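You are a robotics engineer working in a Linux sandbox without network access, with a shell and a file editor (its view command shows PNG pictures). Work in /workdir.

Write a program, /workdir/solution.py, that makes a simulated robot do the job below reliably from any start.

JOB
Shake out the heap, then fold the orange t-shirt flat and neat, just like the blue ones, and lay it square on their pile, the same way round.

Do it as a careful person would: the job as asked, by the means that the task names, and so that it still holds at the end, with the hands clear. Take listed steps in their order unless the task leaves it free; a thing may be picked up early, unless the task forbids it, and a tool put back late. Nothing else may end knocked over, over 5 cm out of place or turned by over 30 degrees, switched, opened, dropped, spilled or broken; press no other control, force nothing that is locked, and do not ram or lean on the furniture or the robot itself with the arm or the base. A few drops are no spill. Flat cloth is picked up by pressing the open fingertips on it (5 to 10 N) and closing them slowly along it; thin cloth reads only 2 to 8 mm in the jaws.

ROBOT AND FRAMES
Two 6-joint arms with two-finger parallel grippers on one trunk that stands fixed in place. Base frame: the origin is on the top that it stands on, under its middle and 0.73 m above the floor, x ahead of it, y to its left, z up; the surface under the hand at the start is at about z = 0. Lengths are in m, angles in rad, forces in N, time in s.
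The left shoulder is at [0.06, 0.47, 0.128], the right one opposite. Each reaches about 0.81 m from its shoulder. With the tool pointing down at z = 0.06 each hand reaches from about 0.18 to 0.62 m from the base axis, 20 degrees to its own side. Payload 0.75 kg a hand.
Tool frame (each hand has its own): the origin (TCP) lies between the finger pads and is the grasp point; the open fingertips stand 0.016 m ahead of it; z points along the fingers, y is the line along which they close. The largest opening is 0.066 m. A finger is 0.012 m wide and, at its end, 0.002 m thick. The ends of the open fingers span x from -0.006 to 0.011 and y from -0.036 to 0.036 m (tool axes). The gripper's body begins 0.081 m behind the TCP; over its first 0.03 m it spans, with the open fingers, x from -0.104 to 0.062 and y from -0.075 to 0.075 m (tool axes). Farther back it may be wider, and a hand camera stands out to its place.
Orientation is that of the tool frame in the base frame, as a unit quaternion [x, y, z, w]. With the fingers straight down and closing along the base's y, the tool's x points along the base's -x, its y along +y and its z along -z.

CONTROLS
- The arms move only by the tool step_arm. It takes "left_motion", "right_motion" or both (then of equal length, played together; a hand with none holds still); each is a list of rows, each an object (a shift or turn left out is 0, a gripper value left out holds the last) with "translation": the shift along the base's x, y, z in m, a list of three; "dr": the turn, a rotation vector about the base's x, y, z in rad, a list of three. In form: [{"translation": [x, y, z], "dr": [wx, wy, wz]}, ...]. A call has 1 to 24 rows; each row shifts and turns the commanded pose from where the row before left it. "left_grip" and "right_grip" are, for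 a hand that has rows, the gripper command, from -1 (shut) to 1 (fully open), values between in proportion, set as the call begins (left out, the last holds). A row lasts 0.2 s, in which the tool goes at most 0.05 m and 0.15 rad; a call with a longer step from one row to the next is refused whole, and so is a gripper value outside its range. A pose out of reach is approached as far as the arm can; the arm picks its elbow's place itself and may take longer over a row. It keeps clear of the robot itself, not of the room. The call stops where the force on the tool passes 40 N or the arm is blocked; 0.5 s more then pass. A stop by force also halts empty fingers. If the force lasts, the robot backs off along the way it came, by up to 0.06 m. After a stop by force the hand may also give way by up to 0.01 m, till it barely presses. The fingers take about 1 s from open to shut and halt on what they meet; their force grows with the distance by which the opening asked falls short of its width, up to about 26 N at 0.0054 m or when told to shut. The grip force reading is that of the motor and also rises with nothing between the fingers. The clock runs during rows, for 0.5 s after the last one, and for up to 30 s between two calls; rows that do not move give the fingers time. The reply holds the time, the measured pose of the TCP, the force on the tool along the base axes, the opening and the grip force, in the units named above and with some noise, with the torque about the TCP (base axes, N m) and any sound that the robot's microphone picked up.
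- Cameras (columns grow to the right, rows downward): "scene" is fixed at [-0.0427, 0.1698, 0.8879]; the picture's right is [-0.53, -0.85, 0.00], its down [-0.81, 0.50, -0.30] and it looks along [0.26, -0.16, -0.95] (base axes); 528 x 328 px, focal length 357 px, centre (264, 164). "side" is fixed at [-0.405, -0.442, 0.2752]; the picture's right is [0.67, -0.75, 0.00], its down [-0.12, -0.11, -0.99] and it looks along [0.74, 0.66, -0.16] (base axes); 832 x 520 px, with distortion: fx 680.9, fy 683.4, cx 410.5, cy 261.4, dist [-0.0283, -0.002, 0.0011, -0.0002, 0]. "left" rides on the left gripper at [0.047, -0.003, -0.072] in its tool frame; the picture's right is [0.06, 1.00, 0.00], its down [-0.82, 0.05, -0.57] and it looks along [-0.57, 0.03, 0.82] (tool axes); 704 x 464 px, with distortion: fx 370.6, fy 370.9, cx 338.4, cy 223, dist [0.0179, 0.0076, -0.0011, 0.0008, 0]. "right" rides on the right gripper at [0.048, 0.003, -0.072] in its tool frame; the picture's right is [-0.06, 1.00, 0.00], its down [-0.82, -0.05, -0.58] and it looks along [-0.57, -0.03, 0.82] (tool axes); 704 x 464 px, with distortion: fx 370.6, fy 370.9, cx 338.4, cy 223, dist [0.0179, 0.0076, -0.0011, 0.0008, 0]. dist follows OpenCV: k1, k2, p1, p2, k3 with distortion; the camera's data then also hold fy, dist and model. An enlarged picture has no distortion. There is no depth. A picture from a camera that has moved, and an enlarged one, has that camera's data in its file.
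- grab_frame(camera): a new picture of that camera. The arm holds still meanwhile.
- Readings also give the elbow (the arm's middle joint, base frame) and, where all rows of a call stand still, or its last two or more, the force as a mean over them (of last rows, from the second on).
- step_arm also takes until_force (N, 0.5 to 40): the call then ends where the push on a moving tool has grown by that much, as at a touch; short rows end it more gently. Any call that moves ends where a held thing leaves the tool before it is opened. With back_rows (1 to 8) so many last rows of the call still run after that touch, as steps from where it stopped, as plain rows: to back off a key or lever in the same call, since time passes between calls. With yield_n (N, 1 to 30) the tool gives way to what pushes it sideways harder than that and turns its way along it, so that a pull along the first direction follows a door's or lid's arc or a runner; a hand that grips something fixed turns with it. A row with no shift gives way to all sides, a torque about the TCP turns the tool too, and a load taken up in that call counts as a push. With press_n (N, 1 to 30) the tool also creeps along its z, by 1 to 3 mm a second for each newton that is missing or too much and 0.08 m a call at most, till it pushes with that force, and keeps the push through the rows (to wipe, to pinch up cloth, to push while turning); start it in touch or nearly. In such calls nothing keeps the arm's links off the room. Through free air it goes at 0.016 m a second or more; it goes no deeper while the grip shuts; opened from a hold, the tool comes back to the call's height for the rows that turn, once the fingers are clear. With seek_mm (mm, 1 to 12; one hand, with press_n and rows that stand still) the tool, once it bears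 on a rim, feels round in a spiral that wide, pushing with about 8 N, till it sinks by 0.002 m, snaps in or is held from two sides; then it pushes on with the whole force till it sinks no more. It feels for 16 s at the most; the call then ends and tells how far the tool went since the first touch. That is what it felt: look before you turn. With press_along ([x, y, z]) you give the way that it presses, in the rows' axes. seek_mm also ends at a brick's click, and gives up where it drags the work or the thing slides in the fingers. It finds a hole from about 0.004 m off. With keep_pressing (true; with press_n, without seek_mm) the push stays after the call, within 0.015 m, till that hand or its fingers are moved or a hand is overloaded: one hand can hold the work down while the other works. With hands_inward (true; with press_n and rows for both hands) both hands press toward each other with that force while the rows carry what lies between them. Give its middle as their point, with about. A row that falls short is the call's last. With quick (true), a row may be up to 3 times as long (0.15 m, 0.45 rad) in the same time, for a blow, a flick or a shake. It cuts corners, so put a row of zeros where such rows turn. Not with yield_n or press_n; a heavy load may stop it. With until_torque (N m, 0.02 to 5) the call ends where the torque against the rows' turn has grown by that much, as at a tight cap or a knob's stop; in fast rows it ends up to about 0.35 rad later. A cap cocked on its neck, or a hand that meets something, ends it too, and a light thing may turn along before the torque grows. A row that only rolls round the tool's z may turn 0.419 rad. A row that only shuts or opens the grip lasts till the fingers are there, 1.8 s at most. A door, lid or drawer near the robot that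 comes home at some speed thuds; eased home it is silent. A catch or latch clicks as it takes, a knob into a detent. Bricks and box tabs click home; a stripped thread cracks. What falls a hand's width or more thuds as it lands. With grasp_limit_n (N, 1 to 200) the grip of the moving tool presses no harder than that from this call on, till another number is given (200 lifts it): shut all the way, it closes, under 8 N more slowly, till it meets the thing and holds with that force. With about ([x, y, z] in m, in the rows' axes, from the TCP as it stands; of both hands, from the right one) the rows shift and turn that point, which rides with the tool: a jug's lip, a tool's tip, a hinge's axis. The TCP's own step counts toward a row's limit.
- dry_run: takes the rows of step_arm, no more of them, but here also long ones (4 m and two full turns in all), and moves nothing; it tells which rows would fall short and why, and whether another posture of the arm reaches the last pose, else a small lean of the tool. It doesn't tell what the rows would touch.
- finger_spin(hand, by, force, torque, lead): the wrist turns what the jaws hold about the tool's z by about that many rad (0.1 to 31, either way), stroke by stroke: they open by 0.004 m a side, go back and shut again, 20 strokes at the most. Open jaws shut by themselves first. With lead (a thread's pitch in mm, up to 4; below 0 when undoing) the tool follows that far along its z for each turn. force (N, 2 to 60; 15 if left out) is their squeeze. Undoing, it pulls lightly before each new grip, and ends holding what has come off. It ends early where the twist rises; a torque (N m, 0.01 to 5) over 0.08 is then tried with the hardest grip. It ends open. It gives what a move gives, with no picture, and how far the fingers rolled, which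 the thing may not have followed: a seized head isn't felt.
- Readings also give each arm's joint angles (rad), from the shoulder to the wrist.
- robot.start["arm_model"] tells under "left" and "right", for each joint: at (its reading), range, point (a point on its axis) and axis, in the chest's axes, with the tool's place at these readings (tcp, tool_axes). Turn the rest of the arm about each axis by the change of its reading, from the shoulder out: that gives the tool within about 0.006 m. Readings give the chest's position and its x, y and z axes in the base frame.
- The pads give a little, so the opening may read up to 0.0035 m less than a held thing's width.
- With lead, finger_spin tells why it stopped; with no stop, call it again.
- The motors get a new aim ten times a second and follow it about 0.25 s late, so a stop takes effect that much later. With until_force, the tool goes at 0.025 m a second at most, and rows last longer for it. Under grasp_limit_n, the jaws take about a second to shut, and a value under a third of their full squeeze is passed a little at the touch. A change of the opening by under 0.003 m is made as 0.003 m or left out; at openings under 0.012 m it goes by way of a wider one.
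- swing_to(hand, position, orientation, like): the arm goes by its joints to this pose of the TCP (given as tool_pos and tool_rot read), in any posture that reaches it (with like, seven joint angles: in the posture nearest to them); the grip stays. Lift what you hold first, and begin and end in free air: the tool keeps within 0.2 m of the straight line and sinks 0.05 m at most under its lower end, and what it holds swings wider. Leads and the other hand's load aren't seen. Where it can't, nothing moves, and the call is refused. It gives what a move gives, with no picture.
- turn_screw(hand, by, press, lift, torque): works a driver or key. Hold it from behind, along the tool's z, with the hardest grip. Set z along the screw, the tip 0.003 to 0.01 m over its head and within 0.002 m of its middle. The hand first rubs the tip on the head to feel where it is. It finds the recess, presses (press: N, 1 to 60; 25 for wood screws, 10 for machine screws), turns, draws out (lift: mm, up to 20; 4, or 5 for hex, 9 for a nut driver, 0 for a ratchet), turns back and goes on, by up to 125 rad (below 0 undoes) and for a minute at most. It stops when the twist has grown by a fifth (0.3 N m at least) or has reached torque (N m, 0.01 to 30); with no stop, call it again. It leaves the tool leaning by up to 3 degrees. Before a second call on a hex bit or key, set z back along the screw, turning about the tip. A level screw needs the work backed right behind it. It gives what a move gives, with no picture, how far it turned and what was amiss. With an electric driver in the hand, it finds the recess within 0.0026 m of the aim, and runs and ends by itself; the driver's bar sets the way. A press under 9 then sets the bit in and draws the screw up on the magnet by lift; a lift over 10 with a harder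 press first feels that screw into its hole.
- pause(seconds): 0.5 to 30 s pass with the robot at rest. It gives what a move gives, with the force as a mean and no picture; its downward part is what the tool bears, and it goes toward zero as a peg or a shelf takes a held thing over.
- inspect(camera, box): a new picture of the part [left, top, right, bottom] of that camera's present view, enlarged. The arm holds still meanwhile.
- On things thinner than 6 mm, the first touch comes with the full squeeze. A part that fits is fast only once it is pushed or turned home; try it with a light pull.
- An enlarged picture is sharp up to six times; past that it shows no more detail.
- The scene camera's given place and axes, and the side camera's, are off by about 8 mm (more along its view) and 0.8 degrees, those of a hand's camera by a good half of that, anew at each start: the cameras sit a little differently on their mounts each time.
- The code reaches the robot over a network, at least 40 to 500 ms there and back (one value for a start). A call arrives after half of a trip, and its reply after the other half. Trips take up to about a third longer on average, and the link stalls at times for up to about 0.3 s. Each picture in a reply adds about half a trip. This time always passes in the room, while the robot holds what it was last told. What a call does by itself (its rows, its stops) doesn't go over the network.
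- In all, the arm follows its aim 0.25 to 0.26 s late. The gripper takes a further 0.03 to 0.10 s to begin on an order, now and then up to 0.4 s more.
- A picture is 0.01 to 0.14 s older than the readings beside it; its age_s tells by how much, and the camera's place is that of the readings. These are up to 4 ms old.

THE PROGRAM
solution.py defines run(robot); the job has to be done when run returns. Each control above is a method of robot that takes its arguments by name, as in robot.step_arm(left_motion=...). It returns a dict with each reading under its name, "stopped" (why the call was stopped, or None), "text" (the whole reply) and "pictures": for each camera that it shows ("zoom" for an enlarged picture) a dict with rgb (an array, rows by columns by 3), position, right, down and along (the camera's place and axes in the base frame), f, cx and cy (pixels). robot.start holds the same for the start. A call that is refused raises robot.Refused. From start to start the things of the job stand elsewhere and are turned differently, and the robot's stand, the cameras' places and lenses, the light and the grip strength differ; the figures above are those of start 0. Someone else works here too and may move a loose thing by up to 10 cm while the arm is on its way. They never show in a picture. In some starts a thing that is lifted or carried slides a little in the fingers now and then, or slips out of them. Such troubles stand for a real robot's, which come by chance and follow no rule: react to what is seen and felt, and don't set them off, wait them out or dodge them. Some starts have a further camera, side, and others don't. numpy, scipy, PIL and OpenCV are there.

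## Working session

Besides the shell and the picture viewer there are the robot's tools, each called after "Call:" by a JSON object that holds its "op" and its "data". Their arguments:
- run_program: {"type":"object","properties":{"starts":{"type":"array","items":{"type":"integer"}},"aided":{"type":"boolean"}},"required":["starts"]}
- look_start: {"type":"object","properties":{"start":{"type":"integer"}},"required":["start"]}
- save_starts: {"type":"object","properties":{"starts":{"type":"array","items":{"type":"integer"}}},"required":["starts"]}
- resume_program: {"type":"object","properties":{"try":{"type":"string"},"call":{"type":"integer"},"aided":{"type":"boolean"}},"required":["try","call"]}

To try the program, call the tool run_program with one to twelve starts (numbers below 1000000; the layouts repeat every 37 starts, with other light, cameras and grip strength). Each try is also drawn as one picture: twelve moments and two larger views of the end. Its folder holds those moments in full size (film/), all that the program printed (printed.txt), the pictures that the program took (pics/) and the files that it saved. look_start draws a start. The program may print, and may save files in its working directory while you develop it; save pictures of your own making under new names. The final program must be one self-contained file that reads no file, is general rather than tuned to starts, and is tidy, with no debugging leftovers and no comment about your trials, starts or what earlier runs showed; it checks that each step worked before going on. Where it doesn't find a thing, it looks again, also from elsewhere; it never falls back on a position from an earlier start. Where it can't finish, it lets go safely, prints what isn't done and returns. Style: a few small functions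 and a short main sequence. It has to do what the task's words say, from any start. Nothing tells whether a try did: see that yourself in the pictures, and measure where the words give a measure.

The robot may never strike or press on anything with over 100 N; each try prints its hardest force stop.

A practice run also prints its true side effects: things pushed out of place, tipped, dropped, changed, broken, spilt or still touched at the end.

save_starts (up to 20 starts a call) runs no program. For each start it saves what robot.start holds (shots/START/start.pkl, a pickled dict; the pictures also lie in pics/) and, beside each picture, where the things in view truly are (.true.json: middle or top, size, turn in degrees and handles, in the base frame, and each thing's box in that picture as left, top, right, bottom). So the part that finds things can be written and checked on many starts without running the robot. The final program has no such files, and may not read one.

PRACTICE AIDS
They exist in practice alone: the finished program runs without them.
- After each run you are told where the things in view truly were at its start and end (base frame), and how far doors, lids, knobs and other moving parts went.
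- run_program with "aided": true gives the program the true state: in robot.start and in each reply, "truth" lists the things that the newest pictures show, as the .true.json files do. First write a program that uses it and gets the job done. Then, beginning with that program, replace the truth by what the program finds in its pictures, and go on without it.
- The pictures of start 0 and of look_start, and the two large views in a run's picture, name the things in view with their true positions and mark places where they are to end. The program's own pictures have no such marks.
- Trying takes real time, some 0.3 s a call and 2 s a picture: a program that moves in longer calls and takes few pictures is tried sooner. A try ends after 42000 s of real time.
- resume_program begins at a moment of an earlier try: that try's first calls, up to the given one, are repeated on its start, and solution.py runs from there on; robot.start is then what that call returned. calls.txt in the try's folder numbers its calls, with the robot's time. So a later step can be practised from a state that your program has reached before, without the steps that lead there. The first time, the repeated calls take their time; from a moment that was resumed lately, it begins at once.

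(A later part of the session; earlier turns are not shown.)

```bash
    A twisted shirt is hung from a sleeve, which lets its front and back fall in line."""
    fit, error = fit_shirt(cloth, table.hidden(cloth, view))
    hem, shoulder = BY_SHOULDER
    choices = [("left", hem, 0.2), ("right", shoulder, 0.25), ("left", hem, 0.8)]
    if twisted:
        choices.insert(0, ("right", SLEEVE_TOP, 0.5))
    for hand, hold, most in choices:
        trouble, xy = min((open_hold(table, cloth, fit, hand, hold * (side, 1)) for side in (1, -1)), key=itemgetter(0))
        if error < 1.25 and trouble < most:
            if arms.take({hand: (xy, None)}, cloth, 0.04):
                return hand
            arms.let_go([hand])
    return None


def lean_back(xy):
    """A tilt that keeps the wrist out in front while the fingertips come close to the robot."""
    return np.clip((xy[0] - 0.1) / HAND_LENGTH, -0.45, 0), 0


def shake_and_lay(arms, ends, far_end, angle):
    """Shake the shirt and draw it onto the table against the heading angle, from far_end to the hands' ends."""
    away = heading(angle)

    def hanging(h, ahead, above):
        drop = (far_end - ends[h]) @ away
        return at(ends[h] + (drop + ahead) * away, drop + above)

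    def lead(way, step):
        arms.carry({h: [arms.pose(h, p[:2], p[2], angle - SIDE[h] * np.pi / 2, lean_back(p)) for p in way(h)]
                    for h in HANDS}, step=step)
    run_up = max((ahead for ahead in np.arange(-0.2, 0.11, 0.01)
                  if all(norm(hanging(h, ahead, 0.04) - SHOULDER[h]) < 0.75 for h in HANDS)), default=-0.2)
    arms.carry({h: [arms.shifted(h, (-0.15 * max(arms.tip(h)[0] - 0.15, 0), 0, 0.1))] for h in HANDS})
    lead(lambda h: [hanging(h, run_up - 0.16, 0.06)], 0.07)
    lead(lambda h: [hanging(h, run_up - 0.09 - 0.08 * i, 0.09 - 0.05 * i) for i in (0, 1, 0, 1, 0)], 0.13)
    lead(lambda h: [hanging(h, run_up, 0.04), hanging(h, run_up, 0.02),
                    at(ends[h] + 0.05 * away, 0.06), at(ends[h], 0.03)], 0.049)


def put_down(arms):
    arms.go({h: [moved(arms.aim[h], at(0.05 * (arms.between() - arms.tip(h)), -0.018))] for h in HANDS})
    arms.let_go()


def shake_out(arms, table, twisted):
    """Go hand over hand to two far ends of the shirt, shake it between them and lay it down."""
    site, (cloth, view) = table.shaking_site, table.look()
    if area(cloth & table.free) < 0.05:
        hand = loosen(arms, table)
        take_far_tip(arms, table, hand, (table.lane, 0.4 * SIDE[hand]))
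    elif not (hand := take_known_end(arms, table, cloth, view, twisted)):
        hand = "right"
        take_far_tip(arms, table, hand, (-0.5, 0))
    trail(arms, table, hand, 0.53)
    take_far_tip(arms, table, OTHER[hand], (table.lane, 0.4 * SIDE[hand]))
    span = min(0.52, norm(arms.apart()) + 0.45 * arms.tip(hand)[2])
    shake_and_lay(arms, {h: site.point(-0.11, SIDE[h] * span / 2) for h in HANDS}, site.point(0.24, 0), site.angle)
    put_down(arms)


# ---------------------------------------------------------------- laying flat

def open_side(table, cloth, fit, holds):
    """How badly these two holds lie for the two hands, and the hands' spots."""
    troubles, (left, right) = zip(*(open_hold(table, cloth, fit, *pair) for pair in zip(HANDS, holds)))
    crowded = norm(left - right) < norm(holds[0] - holds[1]) - 0.06 or left[1] < right[1] - 0.15
    return sum(troubles) + crowded, {"left": (left, direction(right - left)), "right": (right, direction(left - right))}


def take_side(arms, table, site):
    """Pinch a side of the shirt at its hem and shoulder; of one laid at a site, the far side. True if that works."""
    for _ in range(2):
        cloth, view = table.look()
        if area(cloth) < 0.07:
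            break
        hidden = table.hidden(cloth, view) | (site.local(GRID)[..., 0] < -0.08 if site else False)
        fit, error = fit_shirt(cloth, hidden, site)
        sides = [open_side(table, cloth, fit, BY_SHOULDER * (side, 1)) for side in ((1,) if site else (1, -1))]
        trouble, spots = min(sides, key=itemgetter(0))
        if error > (1.9 if site else 1.25) or trouble > 1:
            break
        if arms.take(spots, cloth):
            return True
        arms.let_go()
    return False


def lay_sideways(arms, site, pinched, slant):
    """Shake the shirt, its held side drawn taut from the length pinched, and lay it at the site.

    By slant, the hem is held higher, so that the shoulders do not roll in."""
    ends = np.array([site.point(0.02 - a, b) for a, b in BY_SHOULDER])
    full = norm(ends[0] - ends[1])
    ends = ends.mean(0) + np.clip(full, pinched + 0.01, pinched + 0.028) / full * (ends - ends.mean(0))
    shake_and_lay(arms, dict(zip(HANDS, ends)), site.point(0.265, -0.128), site.angle - slant)


def lay_to_fold(arms, table, tolerance):
    """Lay down the shirt that is held by one side. Returns where it lies, and whether flat on its front."""
    site, pinched, slant = table.folding_site, norm(arms.apart()), 0.03
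    for _ in range(2):
        lay_sideways(arms, site, pinched, slant)
        cloth, view = table.look()
        hidden = table.hidden(cloth, view) | (site.local(GRID)[..., 0] < -0.1)
        fit, error = fit_shirt(cloth, hidden, site)
        laid, (rumpled, at_hem) = Site(fit[:2], fit[2]), flaw(cloth, hidden, fit, error)
        astray = max(norm(laid.local(arms.tip(h)[:2]) - (0.02 - a, b)) for h, (a, b) in zip(HANDS, BY_SHOULDER))
        foldable = astray < 0.075 and pinched > 0.38 - 0.02 * tolerance and not shows_print(view, cloth)
        if not foldable or not tolerance < rumpled < 2.5:
            break
        slant += -0.06 if at_hem else 0.08
    return laid, foldable and rumpled < tolerance


# ---------------------------------------------------------------- folding

def crease(table, site, sign):
    """The line (slope and distance from the middle) of the folded edge on one side of the shirt, or None."""
    cloth, view = table.look()
    a, b = (site.local(edge_points(cloth, table.hidden(cloth, view))) - (0.005, 0)).T  # a raised edge seems farther off
    on = (abs(sign * a - 0.11) < 0.045) & (abs(b - 0.02) < 0.19)
    return stats.theilslopes(sign * a[on], b[on], method="joint")[:2] if on.sum() > 6 and np.ptp(b[on]) > 0.08 else None


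def flap_pose(arms, site, sign, hand, a, b, z, turn):
    """The pose of a hand that holds a side of the shirt, turned over by turn, above the place (a, b) of its site."""
    xy = site.point(sign * a, b)
    lean = sign * max(0.19 * turn, sign * lean_back(xy)[0])
    return arms.pose(hand, xy, z, site.angle - SIDE[hand] * np.pi / 2, lean * heading(site.angle))


def adjust_flap(arms, table, site, ends, sign, line):
    """Move the hands on from their ends until the crease is seen to lie on the line."""
    least = {h: end[0] + 0.012 for h, end in ends.items()}  # a narrower flap springs open
    for _ in range(3):
        found = crease(table, site, sign)
        if not found:
            return
        excess = {h: np.clip(np.polyval(found, 0.8 * b) - line, (a - least[h]) / 1.6, 0.02)
                  for h, (a, b) in ends.items()}
        if max(map(abs, excess.values())) < 0.004:
            return
        ends = {h: end - (1.6 * excess[h], 0) for h, end in ends.items()}
        arms.carry({h: [flap_pose(arms, site, sign, h, *ends[h], z, np.pi) for z in (0.03, 0.016, 0.016)]
                    for h in HANDS})


def fold_side(arms, table, site, holds, sign, line):
    """Turn the held side of the shirt (the far one if sign is 1) over, to crease at the distance line."""
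    ends, paths = {}, {}
    for h, held, taken_up in zip(HANDS, holds[:, 0], (0.022, 0.033 if holds is BY_SLEEVE else 0.022)):
        a, b = site.local(arms.tip(h)[:2])
        flap = min(held, abs(a) + 0.04) - line
        ends[h] = np.array([line - flap + taken_up, b])
        paths[h] = [flap_pose(arms, site, sign, h, np.interp(np.cos(turn), (-1, 1), (ends[h][0], abs(a))), b,
                              0.016 + 0.6 * flap * np.sin(turn), turn) for turn in np.linspace(0, np.pi, 6)[1:]]
    arms.carry(paths, step=0.045)
    adjust_flap(arms, table, site, ends, sign, line)
    arms.let_go(brush=-sign * 0.035 * heading(site.angle))


def fold_far_side(arms, table, site, tolerance):
    """Fold in the second side, unless the shirt shows itself rumpled. Returns where it then lies, or None."""
    for _ in range(3):
        cloth, view = table.look()
        hidden = table.hidden(cloth, view)
        fit, error = fit_shirt(cloth, hidden, site, NEAR_CREASE)
        site, excess = Site(fit[:2], fit[2]), fit[4] - NEAR_CREASE
        trouble, spots = open_side(table, cloth, fit, BY_SLEEVE)
        if trouble > 1 or max(flaw(cloth, hidden, fit, error)[0], abs(excess) / 0.012) > tolerance + 0.35:
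            break
        if arms.take(spots, cloth):
            fold_side(arms, table, site, BY_SLEEVE, 1, FAR_CREASE - 0.4 * excess)
            return site
        arms.let_go()
    return None


def spread_and_fold_sides(arms, table):
    """Shake the shirt and turn it over until it lies flat on its front, then fold in both sides. Returns its site."""
    site, turns = None, 0
    for tolerance in np.linspace(0.6, 1.5, 22):
        if turns == 5 or not take_side(arms, table, site):
            require(arms.now["time_s"] < LAST_SHAKE, "the shirt did not come to lie flat in time")
            shake_out(arms, table, twisted=turns > 2)
            site, turns = None, 0
            continue
        turns += 1
        site, flat = lay_to_fold(arms, table, tolerance)
        if not flat:
            put_down(arms)
            continue
        fold_side(arms, table, site, BY_SHOULDER, -1, NEAR_CREASE)
        strip = fold_far_side(arms, table, site, tolerance)
        if strip:
            return strip
    raise Setback("the shirt would not lie flat")


def slide(arms, hand, site, goal, place=(0, 0), z=0.0):
    """Press the open fingers on the shirt, at this place of its site, and slide it to the goal."""
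    turn, xy = goal.angle - site.angle, site.point(*place)
    spots = {hand: (xy, direction(xy - SHOULDER[hand][:2]) - turn / 2)}
    arms.hover(spots, FULL_GAP, z)
    arms.touch(spots, z + 0.004)
    height, yaw = arms.aim[hand][2:4]
    arms.press({hand: [arms.pose(hand, goal.point(*place), height, yaw + turn)]}, step=0.02)
    arms.let_go([hand], FULL_GAP)


def hem_tilt(site, hand, pitch):
    """A tilt by which the hands at the hem's two corners keep clear of each other."""
    return turned(np.array([-0.45 if hand == "left" else 0.1, pitch]), site.angle)


def lead_hem(arms, site, way):
    """Carry the hem through a list of (both hands' places in the site's axes, height, pitch)."""
    paths = {h: [arms.pose(h, site.point(*q[i]), z, site.angle, hem_tilt(site, h, pitch)) for q, z, pitch in way]
             for i, h in enumerate(HANDS)}
    arms.carry(paths, step=0.045)
    arms.settle({h: path[-1] for h, path in paths.items()})


def way_to_shoulder(table, site, hold, length):
    """The way from the left hand's hold to the shoulder on that side; where that is not in view, by the length."""
    cloth, view = table.look()
    shoulder, way = corner(cloth, site, 1, -1, (0.039, 0.058)), np.array([-0.008, 0.118 - length])
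    in_view = sample(depth_in(view.any(2)), site.point(*shoulder)) > 0.05
    return np.clip(shoulder - hold, way - (0.04, 0.015), way + (0.04, 0.01)) if in_view else way


def fold_in_half(arms, table, site):
    """Slide the hem to where both hands reach it, draw the shirt back by it, and lay it on the shoulders."""
    goal, back = Site((0.21, -0.135) - arms.offset["right"], 0.04), (0, 0.18)
    slide(arms, "right", site, goal, (0, -0.13))
    cloth, _ = table.look()
    site, (width, length) = squared(cloth, goal)
    require(0.19 < width < 0.24 and length > 0.45, "the sides are not folded in neatly")

    holds = {h: corner(cloth, site, SIDE[h], 1, (0.024, 0.018)) for h in HANDS}
    spots = {h: (site.point(*holds[h]), site.angle, hem_tilt(site, h, -0.12)) for h in HANDS}
    require(arms.take(spots, cloth, 0.045, 0.0015), "the hem could not be picked up")
    taken = np.array([site.local(arms.tip(h)[:2]) for h in HANDS])
    drawn = taken + back
    lead_hem(arms, site, [(taken + (0, 0.03), 0.04, 0), (drawn, 0.06, -0.2)])

    way = way_to_shoulder(table, site, holds["left"] + back, length)
    wider = sum(SIDE[h] * (holds[h] - corner(cloth, site, SIDE[h], -1, (0.028, 0.058)))[0] for h in HANDS)
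    ends = drawn[0] + way + turned(drawn - drawn[0], direction(way) + np.pi / 2)
    ends[1, 0] += np.clip(wider + 0.01, 0.017, 0.03)  # a slack hem lets the front come taut when the sides are gripped
    arc = (0.2, 0.15, 0), (0.5, 0.17, 0.2), (0.78, 0.135, 0.5), (0.95, 0.07, 0.6), (1, 0.022, 0.6)
    lead_hem(arms, site, [(drawn + part * (ends - drawn), z, pitch) for part, z, pitch in arc])
    arms.let_go(brush=site.point(0, -0.035) - site.middle)
    return site


# ---------------------------------------------------------------- finding the pile

def survey(arms, xy):
    """The left hand's picture from above xy; rolled over and leaning out, its camera looks straight down."""
    yaw = direction(xy - SHOULDER["left"][:2]) + WRIST_ROLL
    pose = arms.pose("left", xy - arms.offset["left"] + 0.04 * heading(yaw), 0.42, yaw, -0.76 * heading(yaw))
    arms.go({"left": 2 * [pose]}, FULL_GAP, 0.1)
    return arms.frame("left")


def pile_from_above(arms):
    """The site of the top blue shirt in the left hand's view; its second axis points to the collar."""
    for angle in (-0.5, 0.1, -1.1):
        xy = SHOULDER["left"][:2] + 0.53 * heading(angle)
        for _ in range(4):
            view = top_view(survey(arms, xy), PILE_TOP - 0.005)
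            top = largest(blue(view))
            if area(top) < 0.008:
                break
            seen, _ = bulk(top, Site(xy, 0.0))
            if norm(seen.middle - xy) < 0.015 and 0.03 < area(top) < 0.07:
                seams = ndimage.gaussian_gradient_magnitude(np.log(channels(view)[2] + 1), 1.5)
                ways = [seen._replace(angle=seen.angle + turn * np.pi / 2) for turn in (-1, 0, 1, 2)]
                return max(ways, key=lambda way: seams[disc(way.point(0, 0.055), 0.03)].mean())
            xy = seen.middle
    raise Setback("the blue pile was not found")


def pile_from_close_by(arms, seen):
    """The pile's site for the hands, measured at two corners of the pile that was seen from above."""
    kept, arms.offset["left"] = arms.offset["left"], np.zeros(2)
    top = filled(np.array([seen.point(*q) for q in np.vstack([FOLDED, FOLDED[::-1] * (-1, 1)])]))
    corners = {}
    for i, turn, z in (3, -0.8, 0.1), (3, -0.8, 0.055), (1, 0.3, 0.055):
        xy, yaw = seen.point(*FOLDED[i]), seen.angle + turn
        short_of_it = xy - (0.02 + 0.5 * z) * heading(yaw)
        arms.go({"left": [arms.pose("left", short_of_it, PILE_TOP + up, yaw) for up in (0.13, z)]}, step=0.07)
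        arms.sight("left", xy, top, blue, PILE_TOP - 0.005)
        corners[i] = xy + arms.offset["left"]
    arms.go({"left": [arms.shifted("left", (0, 0, 0.06)), arms.parked("left")]}, step=0.09)
    arms.offset["left"] = kept
    angle = seen.angle + direction(turned(corners[1] - corners[3], -seen.angle)) - direction(FOLDED[1] - FOLDED[3])
    return Site(corners[3] - turned(FOLDED[3], angle), angle)


# ---------------------------------------------------------------- onto the pile

def turn_collar_away(arms, table, site, pile):
    """Slide the folded shirt round to where each hand gets at one side, the left one clear of the pile."""
    choices = [Site(p[:2], p[2]) for p in np.linspace((0.245, -0.04, 1.78), (0.16, -0.205, 2.0), 18)]
    middle, angle = min(choices, key=lambda choice: max(pile.local(choice.point(0.196, -0.185))[0], -0.16))
    goal = Site(middle - arms.offset["right"], angle)
    for _ in range(3):
        site, _ = squared(table.look()[0], site)
        if abs(site.angle - goal.angle) < 0.14:
            break
        slide(arms, "right", site, goal)
        site = goal
    return site


def side_grip(hand, middle, across, turn, dip, grip=(0, 0)):
    """The pose of a hand that has one side of the folded shirt between its fingers, the shirt turned over by turn.

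    The fingertips are at grip (outward, toward the fold) from middle."""
    inward = at(-SIDE[hand] * heading(across), 0)
    to_fold = at(np.cos(turn) * heading(across + np.pi / 2), -np.sin(turn))
    tip, (c, s) = middle - grip[0] * inward + grip[1] * to_fold, heading(SKEW[hand])
    ahead = c * inward + s * to_fold
    lean = (np.arccos(-ahead[2]) - dip) * heading(direction(ahead))
    tilt = np.array(within_reach(tip - SHOULDER[hand], None, lean)[1:])
    yaw = direction(tilted(-tilt).apply(SIDE[hand] * (c * to_fold - s * inward)))
    return np.array([*tip, np.unwrap([across + SIDE[hand] * (np.pi / 2 - turn), yaw])[1], *tilt])


def spot_fingers(arms, cloth, z, within):
    """Correct the hands' offsets by where the tips of their upper fingers, at the height z, show against the cloth."""
    view = top_view(arms.frame("scene"), z)
    notches = grown(grown(largest(orange(view) & grown(cloth, 0.04)), 0.03), -0.034) & ~orange(view)
    for h in HANDS:
        ahead = heading(direction(arms.aim[h][4:]))
        tip = arms.tip(h)[:2] + 0.27 * (arms.now[h + "_finger_gap"] - 0.013) * ahead
        finger = GRID[notches & disc(tip, within)]
        if len(finger) > 15 and sample(depth_in(view.any(2)), tip) > 0.035:
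            arms.offset[h] = arms.offset[h] + tip - finger[np.argsort(finger @ ahead)[-10:]].mean(0)


def scoop(arms, cloth, edges, across, least):
    """Slide each hand's lower finger, the way it points, under an edge of the folded shirt, and close on it.

    True if the jaws hold that much at least."""
    def place(h, depth, toward_fold=0.0):
        toward_fold += np.interp(depth, (0.018, 0.041, 0.055), (-0.023 * np.tan(SKEW[h]), 0, 0.01))
        return edges[h] + turned(np.array([-SIDE[h] * depth, toward_fold]), across)

    def spots(*where):
        poses = {h: side_grip(h, at(edges[h], 0.02), across, 0, STEEP) for h in HANDS}
        return {h: (place(h, *where), pose[3], pose[4:]) for h, pose in poses.items()}
    above = {h: [arms.over(h, spot, z) for z in (0.11, 0.062)] for h, spot in spots(0.055, 0.04).items()}
    arms.go(above, 0, 0.07)
    arms.settle({h: path[-1] for h, path in above.items()})
    spot_fingers(arms, cloth, 0.062, 0.05)
    arms.hover(spots(-0.012), 0.05, 0.021)
    arms.touch(spots(-0.012), 0.021)
    for depth in (0.018, 0.03):
        arms.creep({h: place(h, depth) for h in HANDS})
        spot_fingers(arms, cloth, 0.044, 0.03)
    hands = HANDS
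    for depth in (0.041, 0.055):
        arms.creep({h: place(h, depth) for h in hands})
        arms.go({h: 5 * [arms.aim[h]] for h in hands}, 0)
        hands = [h for h in hands if not arms.holds(h, least)]
        if not hands:
            return True
        arms.go({h: 3 * [arms.shifted(h, (0, 0, 0.003))] for h in hands}, 0.05)
    return False


class Load:
    """The folded shirt between both hands. It is led through stations (x, y, z, across, turn), as for side_grip."""

    def __init__(self, arms, across, drops):
        """Lift the gripped sides off the table and draw them taut; drops are the hands' distances from the fold."""
        to_fold, way = heading(across + np.pi / 2), [(0, 0.036, STEEP), (0.015, 0.087, LEVEL)]
        arms.carry({h: [side_grip(h, at(arms.measured(h)[:2] + by * to_fold, z), across, 0, dip) for by, z, dip in way]
                    for h in HANDS}, step=0.012)
        arms.tauten()
        arms.offset = {h: np.zeros(2) for h in HANDS}
        span = norm(arms.apart())
        uneven = np.arcsin((drops["right"] - drops["left"]) / span)
        self.arms, self.drop = arms, (drops["left"] + drops["right"]) / 2
        self.lifted = Site(arms.between()[:2], direction(arms.apart()) - uneven)
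        self.grips = {h: (span / 2 - 0.004) * heading(SIDE[h] * uneven) for h in HANDS}

    def pose(self, hand, station):
        *middle, across, turn = station
        return side_grip(hand, middle, across, min(turn, np.pi) if hand == "left" else turn, LEVEL, self.grips[hand])

    def shortfall(self, station):
        """By how much the station lies beyond the right hand's reach."""
        arm = self.pose("right", station)[:3] - SHOULDER["right"]
        return np.pad(arm[:2], (0, 3)) * max(0, 1 - FARTHEST / norm(arm))

    def lead(self, *stations):
        """Carry the shirt as near through the stations as the arms get. Returns the hands' last poses."""
        paths = {h: [self.pose(h, s - self.shortfall(s)) for s in stations] for h in HANDS}
        for rest in (0, -1, -1):  # a stretched arm may cut a move short
            with suppress(Setback):
                self.arms.carry({h: path[rest:] for h, path in paths.items()}, step=0.04)
                return {h: path[-1] for h, path in paths.items()}
            require(all(map(self.arms.holds, HANDS)), "the folded shirt slipped from the fingers")
        raise Setback("the arms did not get to the pile")


def take_shoulders(arms, table, site):
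    """Grip all layers at both sides of the folded shirt, just short of its hem. Returns it as a Load."""
    for least in (0.0057, 0.0045):
        cloth, _ = table.look()
        site, size = squared(cloth, site)
        require(all(abs(size - (0.215, 0.255)) < 0.025), "the shirt is not folded to the size of the others")
        across, b = site.angle % np.pi, np.clip(2 * size[1] - 0.445, 0.065, 0.09) - size[1] / 2
        row = GRID[cloth & (abs(site.local(GRID)[..., 1] - b) < 0.01)]
        edges = {h: site.point(site.local(row[np.argmax(SIDE[h] * row @ heading(across))])[0], b) for h in HANDS}
        if scoop(arms, cloth, edges, across, least):
            return Load(arms, across, {h: size[1] / 2 - 0.015 - site.local(arms.tip(h)[:2])[1] for h in HANDS})
        arms.slip_out(HANDS, 0.035, 0.036)
    raise Setback("the folded shirt could not be picked up")


def lay_on_pile(arms, load, pile):
    """Let the shirt hang from its shoulders and draw it onto the pile, the fold first, which brings its front up."""
    def rising(b, *rest):
        return [*load.lifted.point(0, b), *rest]

    def landing(ahead, up, turn):
        return [*pile.point(0.004, (1 - ahead) * load.drop - 0.11), PILE_TOP + up * load.drop, pile.angle - 0.02, turn]
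    hanging, end = rising(0, 0.1 + load.drop, 1.45, 1.7), landing(0, 0.22, np.pi)
    falls_short = norm(load.shortfall(end)) > 0.015  # then the left hand goes the last bit alone
    load.lead(rising(0.01, 0.13, load.lifted.angle, 0.6), rising(0.03, 0.2, min(load.lifted.angle, 1.7), 1.25), hanging)
    load.lead(*np.linspace(hanging, landing(0.9, 1.25, 1.9), 5)[1:])
    beyond = min(3.95, 1.85 + WRIST_ROLL + arms.now["right_joint angles"][-1])
    load.lead(landing(0.9, 1.25, 2.6), landing(0.9, 1.25, beyond))  # this tips a drooping collar back off the chest
    arms.settle(load.lead(landing(1, 1.25, 2.6), landing(1.1, 1.2, 2)))
    last = landing(0, 0.33, np.pi) if falls_short else end
    arms.settle(load.lead(landing(1.08, 0.95, 2.05), landing(0.6, 0.7, 2.4), landing(0.2, 0.45, 2.9), last))
    if falls_short:
        arms.slip_out(["right"], PILE_TOP + 0.058)
        arms.carry({"left": [moved(load.pose("left", end), (0, 0, 0.01))]}, step=0.01)
        arms.settle({"left": load.pose("left", end)})
    arms.slip_out(["left"] if falls_short else HANDS, PILE_TOP + 0.058)


# ---------------------------------------------------------------- checking the result

def collar_offset(pic, site):
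    """How far beside the middle of the folded shirt the arc of the collar's seam lies."""
    log = ndimage.gaussian_filter(np.log(pic["rgb"][..., 1] + 1.0), 0.6)
    on_cloth = ndimage.binary_erosion(orange(pic["rgb"]), iterations=3)
    seams = ndimage.maximum_filter(ndimage.grey_closing(log, 7) - log, 3) * on_cloth
    ranges = np.arange(-0.06, 0.061, CELL), np.arange(0.03, 0.071, CELL), np.arange(0.046, 0.065, 0.006)
    guesses = np.array(list(product(*ranges)))
    lowest, radii = guesses[:, None, :2], guesses[:, None, 2:]
    arcs = site.middle + turned(lowest + radii * ((0, 1) - heading(np.linspace(0.55, np.pi - 0.55, 31))), site.angle)
    u, v = project(pic, np.insert(arcs, 2, ON_PILE, -1)).T - 0.5
    return abs(guesses[np.percentile(ndimage.map_coordinates(seams, (v, u), order=1), 20, axis=0).argmax(), 0])


def is_neat(view, cloth, site, size):
    """Whether the shirt is a smooth rectangle as large as the blue ones, with its print in the middle at the fold."""
    sun, places = chest_print(view, cloth), site.local(GRID)
    square = np.max(abs(places[cloth]) - size / 2) < 0.016 and area(cloth) > 0.9 * size.prod()
    chest = grown(cloth, -0.016) & ~grown(sun, 0.008) & ~disc(site.point(0, 0.11), 0.08)
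    shoulders = grown(cloth, -0.022) & (places[..., 1] > 0.03)
    smooth = wrinkles(view, chest) < 0.038 and wrinkles(view, shoulders) < 0.056
    centred = norm((places[sun].mean(0) - (0, -0.068)) * (1, 0.6)) < 0.022
    return square and smooth and centred and all(abs(size - PILE_SIZE) < 0.019)


def inspect_pile(arms, seen):
    """Make sure from above that the shirt is neat. Returns its site and size, and whether it covers the blue ones."""
    pic = survey(arms, seen.middle)
    arms.go({"left": [arms.parked("left")]}, step=0.1)
    view = top_view(pic, ON_PILE)
    cloth = grown(grown(largest(orange(view)), 0.06), -0.06)  # with the print, which may show pale
    require(area(cloth) > 0.03 and shows_print(view, cloth), "the shirt does not lie face up on the pile")
    site, size = bulk(cloth, seen)
    require(is_neat(view, cloth, site, size), "the shirt on the pile is not neat")
    require(collar_offset(pic, site) < 0.023, "the collar is not in the middle")
    return site, size, area(largest(blue(view))) < 0.009


def square_up(arms, seen, pile, misses):
    """Slide the shirt until its edges lie on those of the pile. How far off it was laid is added to misses."""
    for slides, most in enumerate((0.018, 0.02, 0.022)):
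        site, size, covers = inspect_pile(arms, seen)
        shift, turn = site.middle - seen.middle, site.angle - seen.angle
        off_edges = max(abs(seen.local(site.middle)) + abs(size - PILE_SIZE) / 2) + 0.05 * abs(turn)
        if covers and off_edges < most and abs(turn) < 6 * most:
            return
        if slides == 0:
            misses.append(np.clip([*shift, turn], (-0.02, -0.02, -0.1), (0.02, 0.02, 0.1)))
        if slides < 2:
            scale = 1 / max(norm(shift), 0.012)
            beyond = Site(pile.middle - 0.017 * scale * shift, pile.angle - 0.5 * turn)  # the arm and the layers give
            leading = (0.05, 0.02) * site.local(seen.middle) * scale  # pulled, the cloth does not ruck up
            slide(arms, "left", Site(pile.middle + shift, pile.angle + turn), beyond, leading, PILE_TOP + 0.006)
    raise Setback("the shirt is not square on the pile")


# ---------------------------------------------------------------- the job

def attempt(arms, table, misses):
    strip = spread_and_fold_sides(arms, table)
    folded = fold_in_half(arms, table, strip)
    seen = pile_from_above(arms)
    pile = pile_from_close_by(arms, seen)
    *shift, turn = 0.5 * np.sum(misses, 0)
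    goal = Site(pile.middle - shift, pile.angle - turn)
    load = take_shoulders(arms, table, turn_collar_away(arms, table, folded, goal))
    lay_on_pile(arms, load, goal)
    square_up(arms, seen, pile, misses)


def run(robot):
    arms, table, misses, setbacks = Arms(robot), None, [np.zeros(3)], []
    with suppress(Setback):
        arms.go({h: [arms.pose(h, (0.3, 0.52 * SIDE[h]), 0.24)] for h in HANDS})  # out of the scene camera's view
    while len(setbacks) < 20 and arms.now["time_s"] < LAST_ATTEMPT:
        try:
            table = table or Table(arms)
            if len(setbacks) > 1 and setbacks[-1] == setbacks[-2]:
                loosen(arms, table)
            attempt(arms, table, misses)
            print("Done: the orange shirt lies folded on the pile.")
            return
        except (Setback, robot.Refused, ValueError, IndexError) as setback:  # the last two: too little seen to measure
            print("Setback:", setback)
            setbacks.append(str(setback))
            arms.start_over()
    print("Not done: the orange shirt does not lie neatly folded on the pile.")
E
wc -l dev/final.py; awk 'length>120{print FILENAME": "FNR": "length}' dev/final.py; python3 -m pyflakes dev/final.py 2>&1 | head; cat dev/at.py | head -20
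```

```text
1293 dev/final.py
dev/final.py: 521: 121
python3.13: No module named pyflakes
"""at.py cols W half RUN:call,call ... : crops round the true shirt of the pictures taken in these calls"""
import sys,json,re; sys.path.insert(0,'/workdir/dev')
from viz import *
def pictures(r):
    out={};n={};t=None;last=None
    for l in open(f'/workdir/runs/{r}/log.txt'):
        if 'TRUTH' in l:
            t=json.loads(l.split('TRUTH')[1])['centre']
            if last: out[last][1]=t
        m=re.match(r'(\d+) grab_frame camera=(\w+)',l)
        if m:
            n[m[2]]=n.get(m[2],0)+1; fs=sorted(glob.glob(f'/workdir/keep/{r}/*_{m[2]}.png')); last=int(m[1]); out[last]=[fs[min(n[m[2]],len(fs)-1)],t,m[2]]
    return out
if __name__=='__main__':
    cols,W,half=int(sys.argv[1]),int(sys.argv[2]),float(sys.argv[3]); ims=[];L=[]
    for a in sys.argv[4:]:
        r,calls=a.split(':'); r=r.replace('_','_start'); P=pictures(r)
        for i in map(int,calls.split(',')):
            f,c,_=P[i]; p=load(f); c=np.array(c); u,v=project(p,c); s=half*p['f']/np.linalg.norm(c-p['position']); k=W/2/s
            ims.append(cv2.warpAffine(p['rgb'][:,:,::-1].copy(),np.array([[k,0,W/2-k*u],[0,k,W*0.4-k*v]]),(W,int(W*.8)),flags=cv2.INTER_CUBIC)); L.append(f"{r.split('start')[1]}#{i}")
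```

```bash
cd /workdir && ls dev && wc -l dev/final.py dev/job.py solution.py && sed -n 1,330p dev/final.py
```

```text
__pycache__
at.py
batch.py
brief.py
build
col.py
col2.py
col3.py
core.py
dg
ed.py
end.py
ex2.py
exp1.py
ext.py
fake.py
farv.py
fb.py
fg
final.py
fing.py
first.py
first2.py
fits.py
gr.py
half.py
hc.py
hl.py
holds.py
hook.py
job.py
job_v10_037.py
job_v11_039.py
job_v12_040.py
job_v13_041.py
job_v14_042.py
job_v15_043.py
job_v16_044.py
job_v17_045.py
job_v18_046.py
job_v19_047.py
job_v1_foldhang.py
job_v20_048.py
job_v21_049.py
job_v21a.py
job_v22_050.py
job_v23.py
job_v2_openhang.py
job_v3.py
job_v4_foldside.py
job_v5_open2.py
job_v6_pins.py
job_v7_dprime.py
job_v8_031.py
job_v9_032.py
judge.py
keep
kin.py
land.py
landcheck.py
last
lays.py
layset.py
layst.py
lc2.py
len.py
lg
lg2
lgt.py
piles.json
pk.py
pv.py
rel.py
res.py
resume.py
rl.py
sc.py
sd.py
seq.py
shape.py
sites.py
span.py
spy.py
sqt.py
stage.py
strip.py
tips.py
tr.py
tt.py
viz.py
wid.py
wr.py
z.py
  1293 dev/final.py
  1202 dev/job.py
  1252 solution.py
  3747 total
"""Shake out the orange t-shirt, fold it like the blue ones and lay it on their pile.

The shirt is shaken out and turned over until it lies flat on its front. Its sides are folded in and its hem is laid on
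its shoulders. Both hands then lift it by the shoulders, which brings its front up, and draw it onto the pile. Each step
is checked by camera or by the jaws' opening; after a setback the shirt is shaken out anew.
"""
from collections import namedtuple
from contextlib import suppress
from functools import partial
from itertools import product
from operator import itemgetter

import cv2
import numpy as np
from numpy.linalg import norm
from scipy import ndimage, stats
from scipy.spatial.transform import Rotation

LAST_ATTEMPT, LAST_SHAKE = 1500, 1900  # times after which these are no longer begun

# The robot.
HANDS = ("left", "right")
OTHER = {"left": "right", "right": "left"}
SIDE = {"left": 1.0, "right": -1.0}
SHOULDER = {h: np.array([0.06, 0.47 * SIDE[h], 0.128]) for h in HANDS}
LIMB, HAND_LENGTH, TIP, FULL_GAP = 0.303, 0.216, 0.016, 0.066
FARTHEST, WRIST_REACH, WRIST_BEND, WRIST_ROLL = 0.803, 0.58, (0.18, 2.0), 2.8
PAST_POLE = 0.075  # the least x of a hand that reaches across, for its forearm to clear the camera's pole
STRAY = {"left": 0.012, "right": 0.025}  # how far a sighting may be off the usual; the left hand works beside the pile
SKEW = {"left": 0.65, "right": -0.12}  # of the hands that carry the folded shirt
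STEEP, LEVEL = 0.57, 0.17  # their fingers' dip on the table and above it

# Pictures are resampled onto this map of the table.
CELL = 0.002
GRID = np.stack(np.meshgrid(np.arange(0.9, -0.2, -CELL), np.arange(0.6, -0.5, -CELL), indexing="ij"), -1)

# The flat shirt, as (across, toward the hem) from its middle.
HALF = np.array([(0.03, -0.222), (0.058, -0.236), (0.16, -0.191), (0.268, -0.128), (0.215, -0.031),
                 (0.173, -0.041), (0.173, 0.236)])
OUTLINE = np.vstack([HALF, HALF[::-1] * (-1, 1)])
BY_SHOULDER = np.array([(0.16, 0.22), (0.165, -0.175)])  # holds on a hem corner and that side's shoulder
BY_SLEEVE = np.array([(0.16, 0.22), (0.246, -0.122)])
SLEEVE_TOP = np.array([0.225, -0.138])
NEAR_CREASE, FAR_CREASE = 0.093, 0.101

# The folded shirts, as (across, toward the collar) from their middle.
FOLDED = np.array([(0.06, 0.109), (0.1, 0.094), (0.101, -0.05), (0.095, -0.115)])  # one side, from collar to fold
PILE_SIZE = np.array([0.206, 0.228])
PILE_TOP, ON_PILE = 0.053, 0.068  # the pile's height without and with the orange shirt


class Setback(Exception):
    """A step did not work out."""


def require(condition, complaint):
    if not condition:
        raise Setback(complaint)


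# ---------------------------------------------------------------- geometry

def at(xy, z):
    return np.array([xy[0], xy[1], z])


def direction(v):
    return np.arctan2(v[1], v[0])


def heading(angle):
    return np.stack([np.cos(angle), np.sin(angle)], -1)


def turned(points, angle):
    return points[..., :1] * heading(angle) + points[..., 1:] * heading(angle + np.pi / 2)


def reach(hand, xy):
    return norm(xy - SHOULDER[hand][:2], axis=-1)


def along(polygon, step):
    return np.vstack([np.linspace(p, q, 1 + int(norm(q - p) / step), endpoint=False)
                      for p, q in zip(polygon, np.roll(polygon, -1, 0))])


class Site(namedtuple("Site", "middle angle")):
    """Where a shirt lies, with axes across and along it. Spread out, it lies crosswise, its hem to the left."""

    def point(self, across, lengthwise):
        return self.middle + turned(np.array([across, lengthwise]), self.angle)

    def local(self, xy):
        return turned(xy - self.middle, -self.angle)

    def distance(self):
        return np.sum(self.middle * heading(self.angle), -1)


# ---------------------------------------------------------------- pictures

def cells(points):
    return np.rint((GRID[0, 0] - points) / CELL).astype(np.int32)


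def sample(field, points):
    i = np.clip(cells(points), 0, np.array(field.shape) - 1)
    return field[i[..., 0], i[..., 1]]


def filled(polygon):
    return cv2.fillPoly(np.zeros(GRID.shape[:2], np.uint8), [cells(polygon)[:, ::-1].copy()], 1) > 0


def disc(middle, radius):
    return norm(GRID - middle, axis=2) < radius


def depth_in(mask):
    """Distance from the mask's edge, positive inside."""
    inside, outside = (cv2.distanceTransform(m.astype(np.uint8), cv2.DIST_L2, 5).clip(0.5, 999) for m in (mask, ~mask))
    return (inside - outside) * CELL


def grown(mask, by):
    return depth_in(mask) > -by


def area(mask):
    return mask.sum() * CELL ** 2


def largest(mask):
    """The mask's largest patch, without holes and without narrow strips such as the table's wooden edge."""
    labels, _ = ndimage.label(ndimage.binary_opening(mask, iterations=2) & grown(grown(mask, -0.011), 0.018))
    return ndimage.binary_fill_holes(labels == 1 + np.argmax(np.bincount(labels.ravel(), minlength=2)[1:]))


def further_in(mask, xy, by):
    points = GRID[mask]
    distances = norm(points - xy, axis=1)
    return xy + by * heading(direction(points[distances < distances.min() + 0.05].mean(0) - xy))


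def project(pic, points):
    d = points - pic["position"]
    depth = np.maximum(d @ pic["along"], 1e-3)
    x, y = d @ pic["right"] / depth, d @ pic["down"] / depth
    k1, k2 = pic.get("dist", (0, 0))[:2]
    r = np.minimum(x * x + y * y, 4)
    k = 1 + r * (k1 + r * k2)
    return np.stack([pic["cx"] + pic["f"] * x * k, pic["cy"] + pic.get("fy", pic["f"]) * y * k], -1)


def top_view(pic, z=0.005, part=True):
    """The picture (or a part of it) as a map of the plane at height z; black where it shows nothing."""
    uv = project(pic, np.insert(GRID, 2, z, -1)).astype(np.float32) - 0.5
    return cv2.remap(np.maximum(pic["rgb"], 1) * part, uv[..., 0], uv[..., 1], cv2.INTER_LINEAR)


def channels(view):
    return cv2.GaussianBlur(view.astype(np.float32), (0, 0), 0.7).transpose(2, 0, 1)


def orange(view):
    r, g, b = channels(view)
    return (r > 0.98 * g) & (r > np.where(r > 245, 1.5, 1.7) * b) & (r > 35)


def blue(view):
    r, g, b = channels(view)
    return (b > 1.45 * r) & (b > 1.17 * g) & (b > 20)


def chest_print(view, cloth):
    r, g, _ = channels(view)
    return (g > 0.72 * r) & (g > 1.2 * np.median(g[cloth])) & (r > 0.85 * np.median(r[cloth])) & grown(cloth, -0.01)


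def shows_print(view, cloth):
    return area(chest_print(view, cloth)) > 4e-4


def wrinkles(view, plain):
    """How much the shading varies over these plain parts of the cloth."""
    shade = np.log(channels(view)[1] + 1) * plain
    fine, coarse = (ndimage.gaussian_filter(shade, s) / ndimage.gaussian_filter(plain + 1e-6, s) for s in (1.2, 6))
    return np.std((fine - coarse)[plain])


def free_table(view, cloth):
    """The plain surface that the cloth lies on."""
    log = np.log(view.astype(np.float32) + 12)
    slope = np.max([ndimage.gaussian_gradient_magnitude(log[..., c], 1.5) for c in range(3)], 0)
    plain = ((slope < 0.03) | grown(cloth, 0.022)) & view.any(2)
    labels, _ = ndimage.label(ndimage.binary_opening(plain, iterations=4))
    return grown(grown(labels == np.bincount(labels[cloth]).argmax(), 0.012), -0.006)


# ---------------------------------------------------------------- the shirt's outline
# A fit is (x, y, turn, fold normal, fold distance, stretch): the flat shirt, folded over along at most one line.

MAP_MIDDLE = GRID.mean((0, 1))
PATTERN = depth_in(filled(OUTLINE + MAP_MIDDLE))
RIM = along(OUTLINE, 0.03)


def past_fold(fit, q):
    """How far the shirt's points q lie beyond the fit's fold, and the fold's normal."""
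    normal = heading(fit[..., 3:4])
    return q[..., :1] * normal[..., :1] + q[..., 1:] * normal[..., 1:] - fit[..., None, 4:5], normal


def stretch(fit):
    return 1 + np.clip(fit[..., None, 5:], 0, 0.04) * (0, 1)


def placed(fit, q):
    """Where the shirt's points q lie on the table."""
    q = q * stretch(fit)
    d, normal = past_fold(fit, q)
    return turned(q - 2 * np.maximum(d, 0) * normal, fit[..., 2:3]) + fit[..., None, :2]


def fit_depth(fit, points):
    """How far these points of the table lie inside the fit's outline."""
    q = turned(points - fit[..., None, :2], -fit[..., 2:3])
    d, normal = past_fold(fit, q)
    layers = (sample(PATTERN, layer / stretch(fit) + MAP_MIDDLE) for layer in (q, q - 2 * d * normal))
    return np.minimum(-d[..., 0], np.maximum(*layers))


def search(cost, seeds, spread, breadth, rounds=50):
    """Minimise cost by shrinking random steps from the best of the seeds."""
    rng, costs = np.random.default_rng(0), cost(seeds)
    for keep, scale in zip(np.geomspace(breadth, 6, rounds).astype(int), np.geomspace(1, 0.05, rounds)):
        seeds, costs = seeds[np.argsort(costs)[:keep]], np.sort(costs)[:keep]
        others = seeds + rng.normal(size=(max(3, breadth // keep), *seeds.shape)) * spread * scale
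        seeds, costs = np.vstack([seeds[None], others]), np.vstack([costs, cost(others)])
        seeds, costs = seeds[costs.argmin(0), np.arange(costs.shape[1])], costs.min(0)
    return seeds[costs.argmin()], costs.min()


def misfit(*distances):
    return sum(np.log1p((d / 0.008) ** 2).mean(-1) for d in distances)


def edge_points(mask, hidden):
    """Points picked at random from the visible part of the mask's edge."""
    edge = mask & ~ndimage.binary_erosion(mask) & ~grown(hidden & ~mask, 0.006)
    return np.random.default_rng(0).permutation(GRID[edge])[:200]


def fit_shirt(cloth, hidden, site=None, fold=1.0):
    """The best fit to the cloth's silhouette, and its error.

    Given a site, it is that of a shirt lying about there, its near side folded at the distance fold."""
    edge, outside = edge_points(cloth, hidden)[:130], np.maximum(-depth_in(cloth | hidden), 0)
    require(len(edge) > 50, "too little of the shirt's edge is in view")

    def cost(fit):
        return misfit(fit_depth(fit, edge), sample(outside, placed(fit, RIM)))

    def at_site(flip):
        seeds = [[*site.middle, site.angle + flip + t, np.pi - flip, fold, 0.015] for t in np.linspace(-0.4, 0.4, 61)]
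        return search(cost, np.array(seeds), [0.02, 0.02, 0.08, 0.06, 0.012, 0.01], 60)
    if site:
        (fit, error), (_, if_reversed) = at_site(0), at_site(np.pi)
        return fit, error if error < if_reversed + 0.3 else np.inf
    low, high = [-0.04, -0.04, 0, 0, 0, 0], [0.04, 0.04, 2 * np.pi, 2 * np.pi, 0.55, 0]
    seeds = np.random.default_rng(0).uniform(low, high, (12000, 6))
    seeds[:, 4] **= 2
    seeds[:, :2] += GRID[cloth].mean(0) - placed(seeds, 0.75 * RIM).mean(1)
    return search(cost, seeds, [0.02, 0.02, 0.15, 0.2, 0.025, 0], 700)


def flaw(cloth, hidden, fit, error):
    """How far the cloth is from lying as flat as the fit (1 is good enough), and whether more so at the hem."""
    missing = np.maximum(-sample(depth_in(cloth | hidden), placed(fit, RIM)), 0)
    shares = missing / np.where(RIM[:, 1] > 0, 0.024, 0.014)
    return max(error / 0.5, shares[abs(RIM[:, 0]) < 0.13].max()), missing @ np.sign(RIM[:, 1] - 0.03) > 0


def squared(cloth, site):
    """The site, turned little from the given one, of the rectangle round the cloth, and that rectangle's size."""
    points = GRID[cloth]
    site = min((site._replace(angle=site.angle + turn) for turn in np.arange(-0.78, 0.79, 0.01)),
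               key=lambda s: np.ptp(np.percentile(s.local(points[::3]), (1, 99), axis=0), axis=0).prod())
    low, high = np.percentile(site.local(points), (0, 100), axis=0)
    return site._replace(middle=site.point(*(low + high) / 2)), high - low + CELL


def bulk(cloth, site):
    """As squared, but leaving aside what sticks out."""
    site, _ = squared(cloth, site)
    low, high = np.percentile(site.local(GRID[cloth]), (4, 96), axis=0)
    return site._replace(middle=site.point(*(low + high) / 2)), (high - low) / 0.92


def corner(cloth, site, side, end, inside):
    """The spot, in the site's axes, that lies so far inside one side and one end of the cloth."""
    a, b = (site.local(GRID[cloth]) * (side, end)).T
    line = np.percentile(a[abs(np.percentile(b, 97) - 0.03 - b) < 0.015], 98) + 0.004 - inside[0]
    return np.array([line, np.percentile(b[abs(line - a) < 0.008], 99) + 0.002 - inside[1]]) * (side, end)


# ---------------------------------------------------------------- the table

def aligned(pic, edge, guess):
    """The turn of the camera, close to the guess, that brings the cloth's edge in its picture onto these points."""
    view, place = top_view(pic, part=pic["clear"]), pic["position"]
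    rays = np.insert(edge, 2, 0.005, -1) - place
    depth = depth_in(orange(view))

    def shown(turn):
        d = rays - np.cross(turn[..., None, :], rays)
        return place[:2] + d[..., :2] * rays[:, 2:] / d[..., 2:]

    def cost(turn):
        return misfit(sample(depth, shown(turn))) + 30 * np.sum((turn - guess) ** 2, -1)
    rays = rays[sample(depth_in(view.any(2)), shown(guess)) > 0.03]
    if len(rays) < 15:
        return guess
    return search(cost, guess + np.random.default_rng(0).normal(0, 0.04, (1500, 3)), 0.015, 60, 25)[0]


def blended(view, extra):
    """The view, with what it misses taken from the extra one."""
    valid = grown(extra.any(2), -0.006)
```

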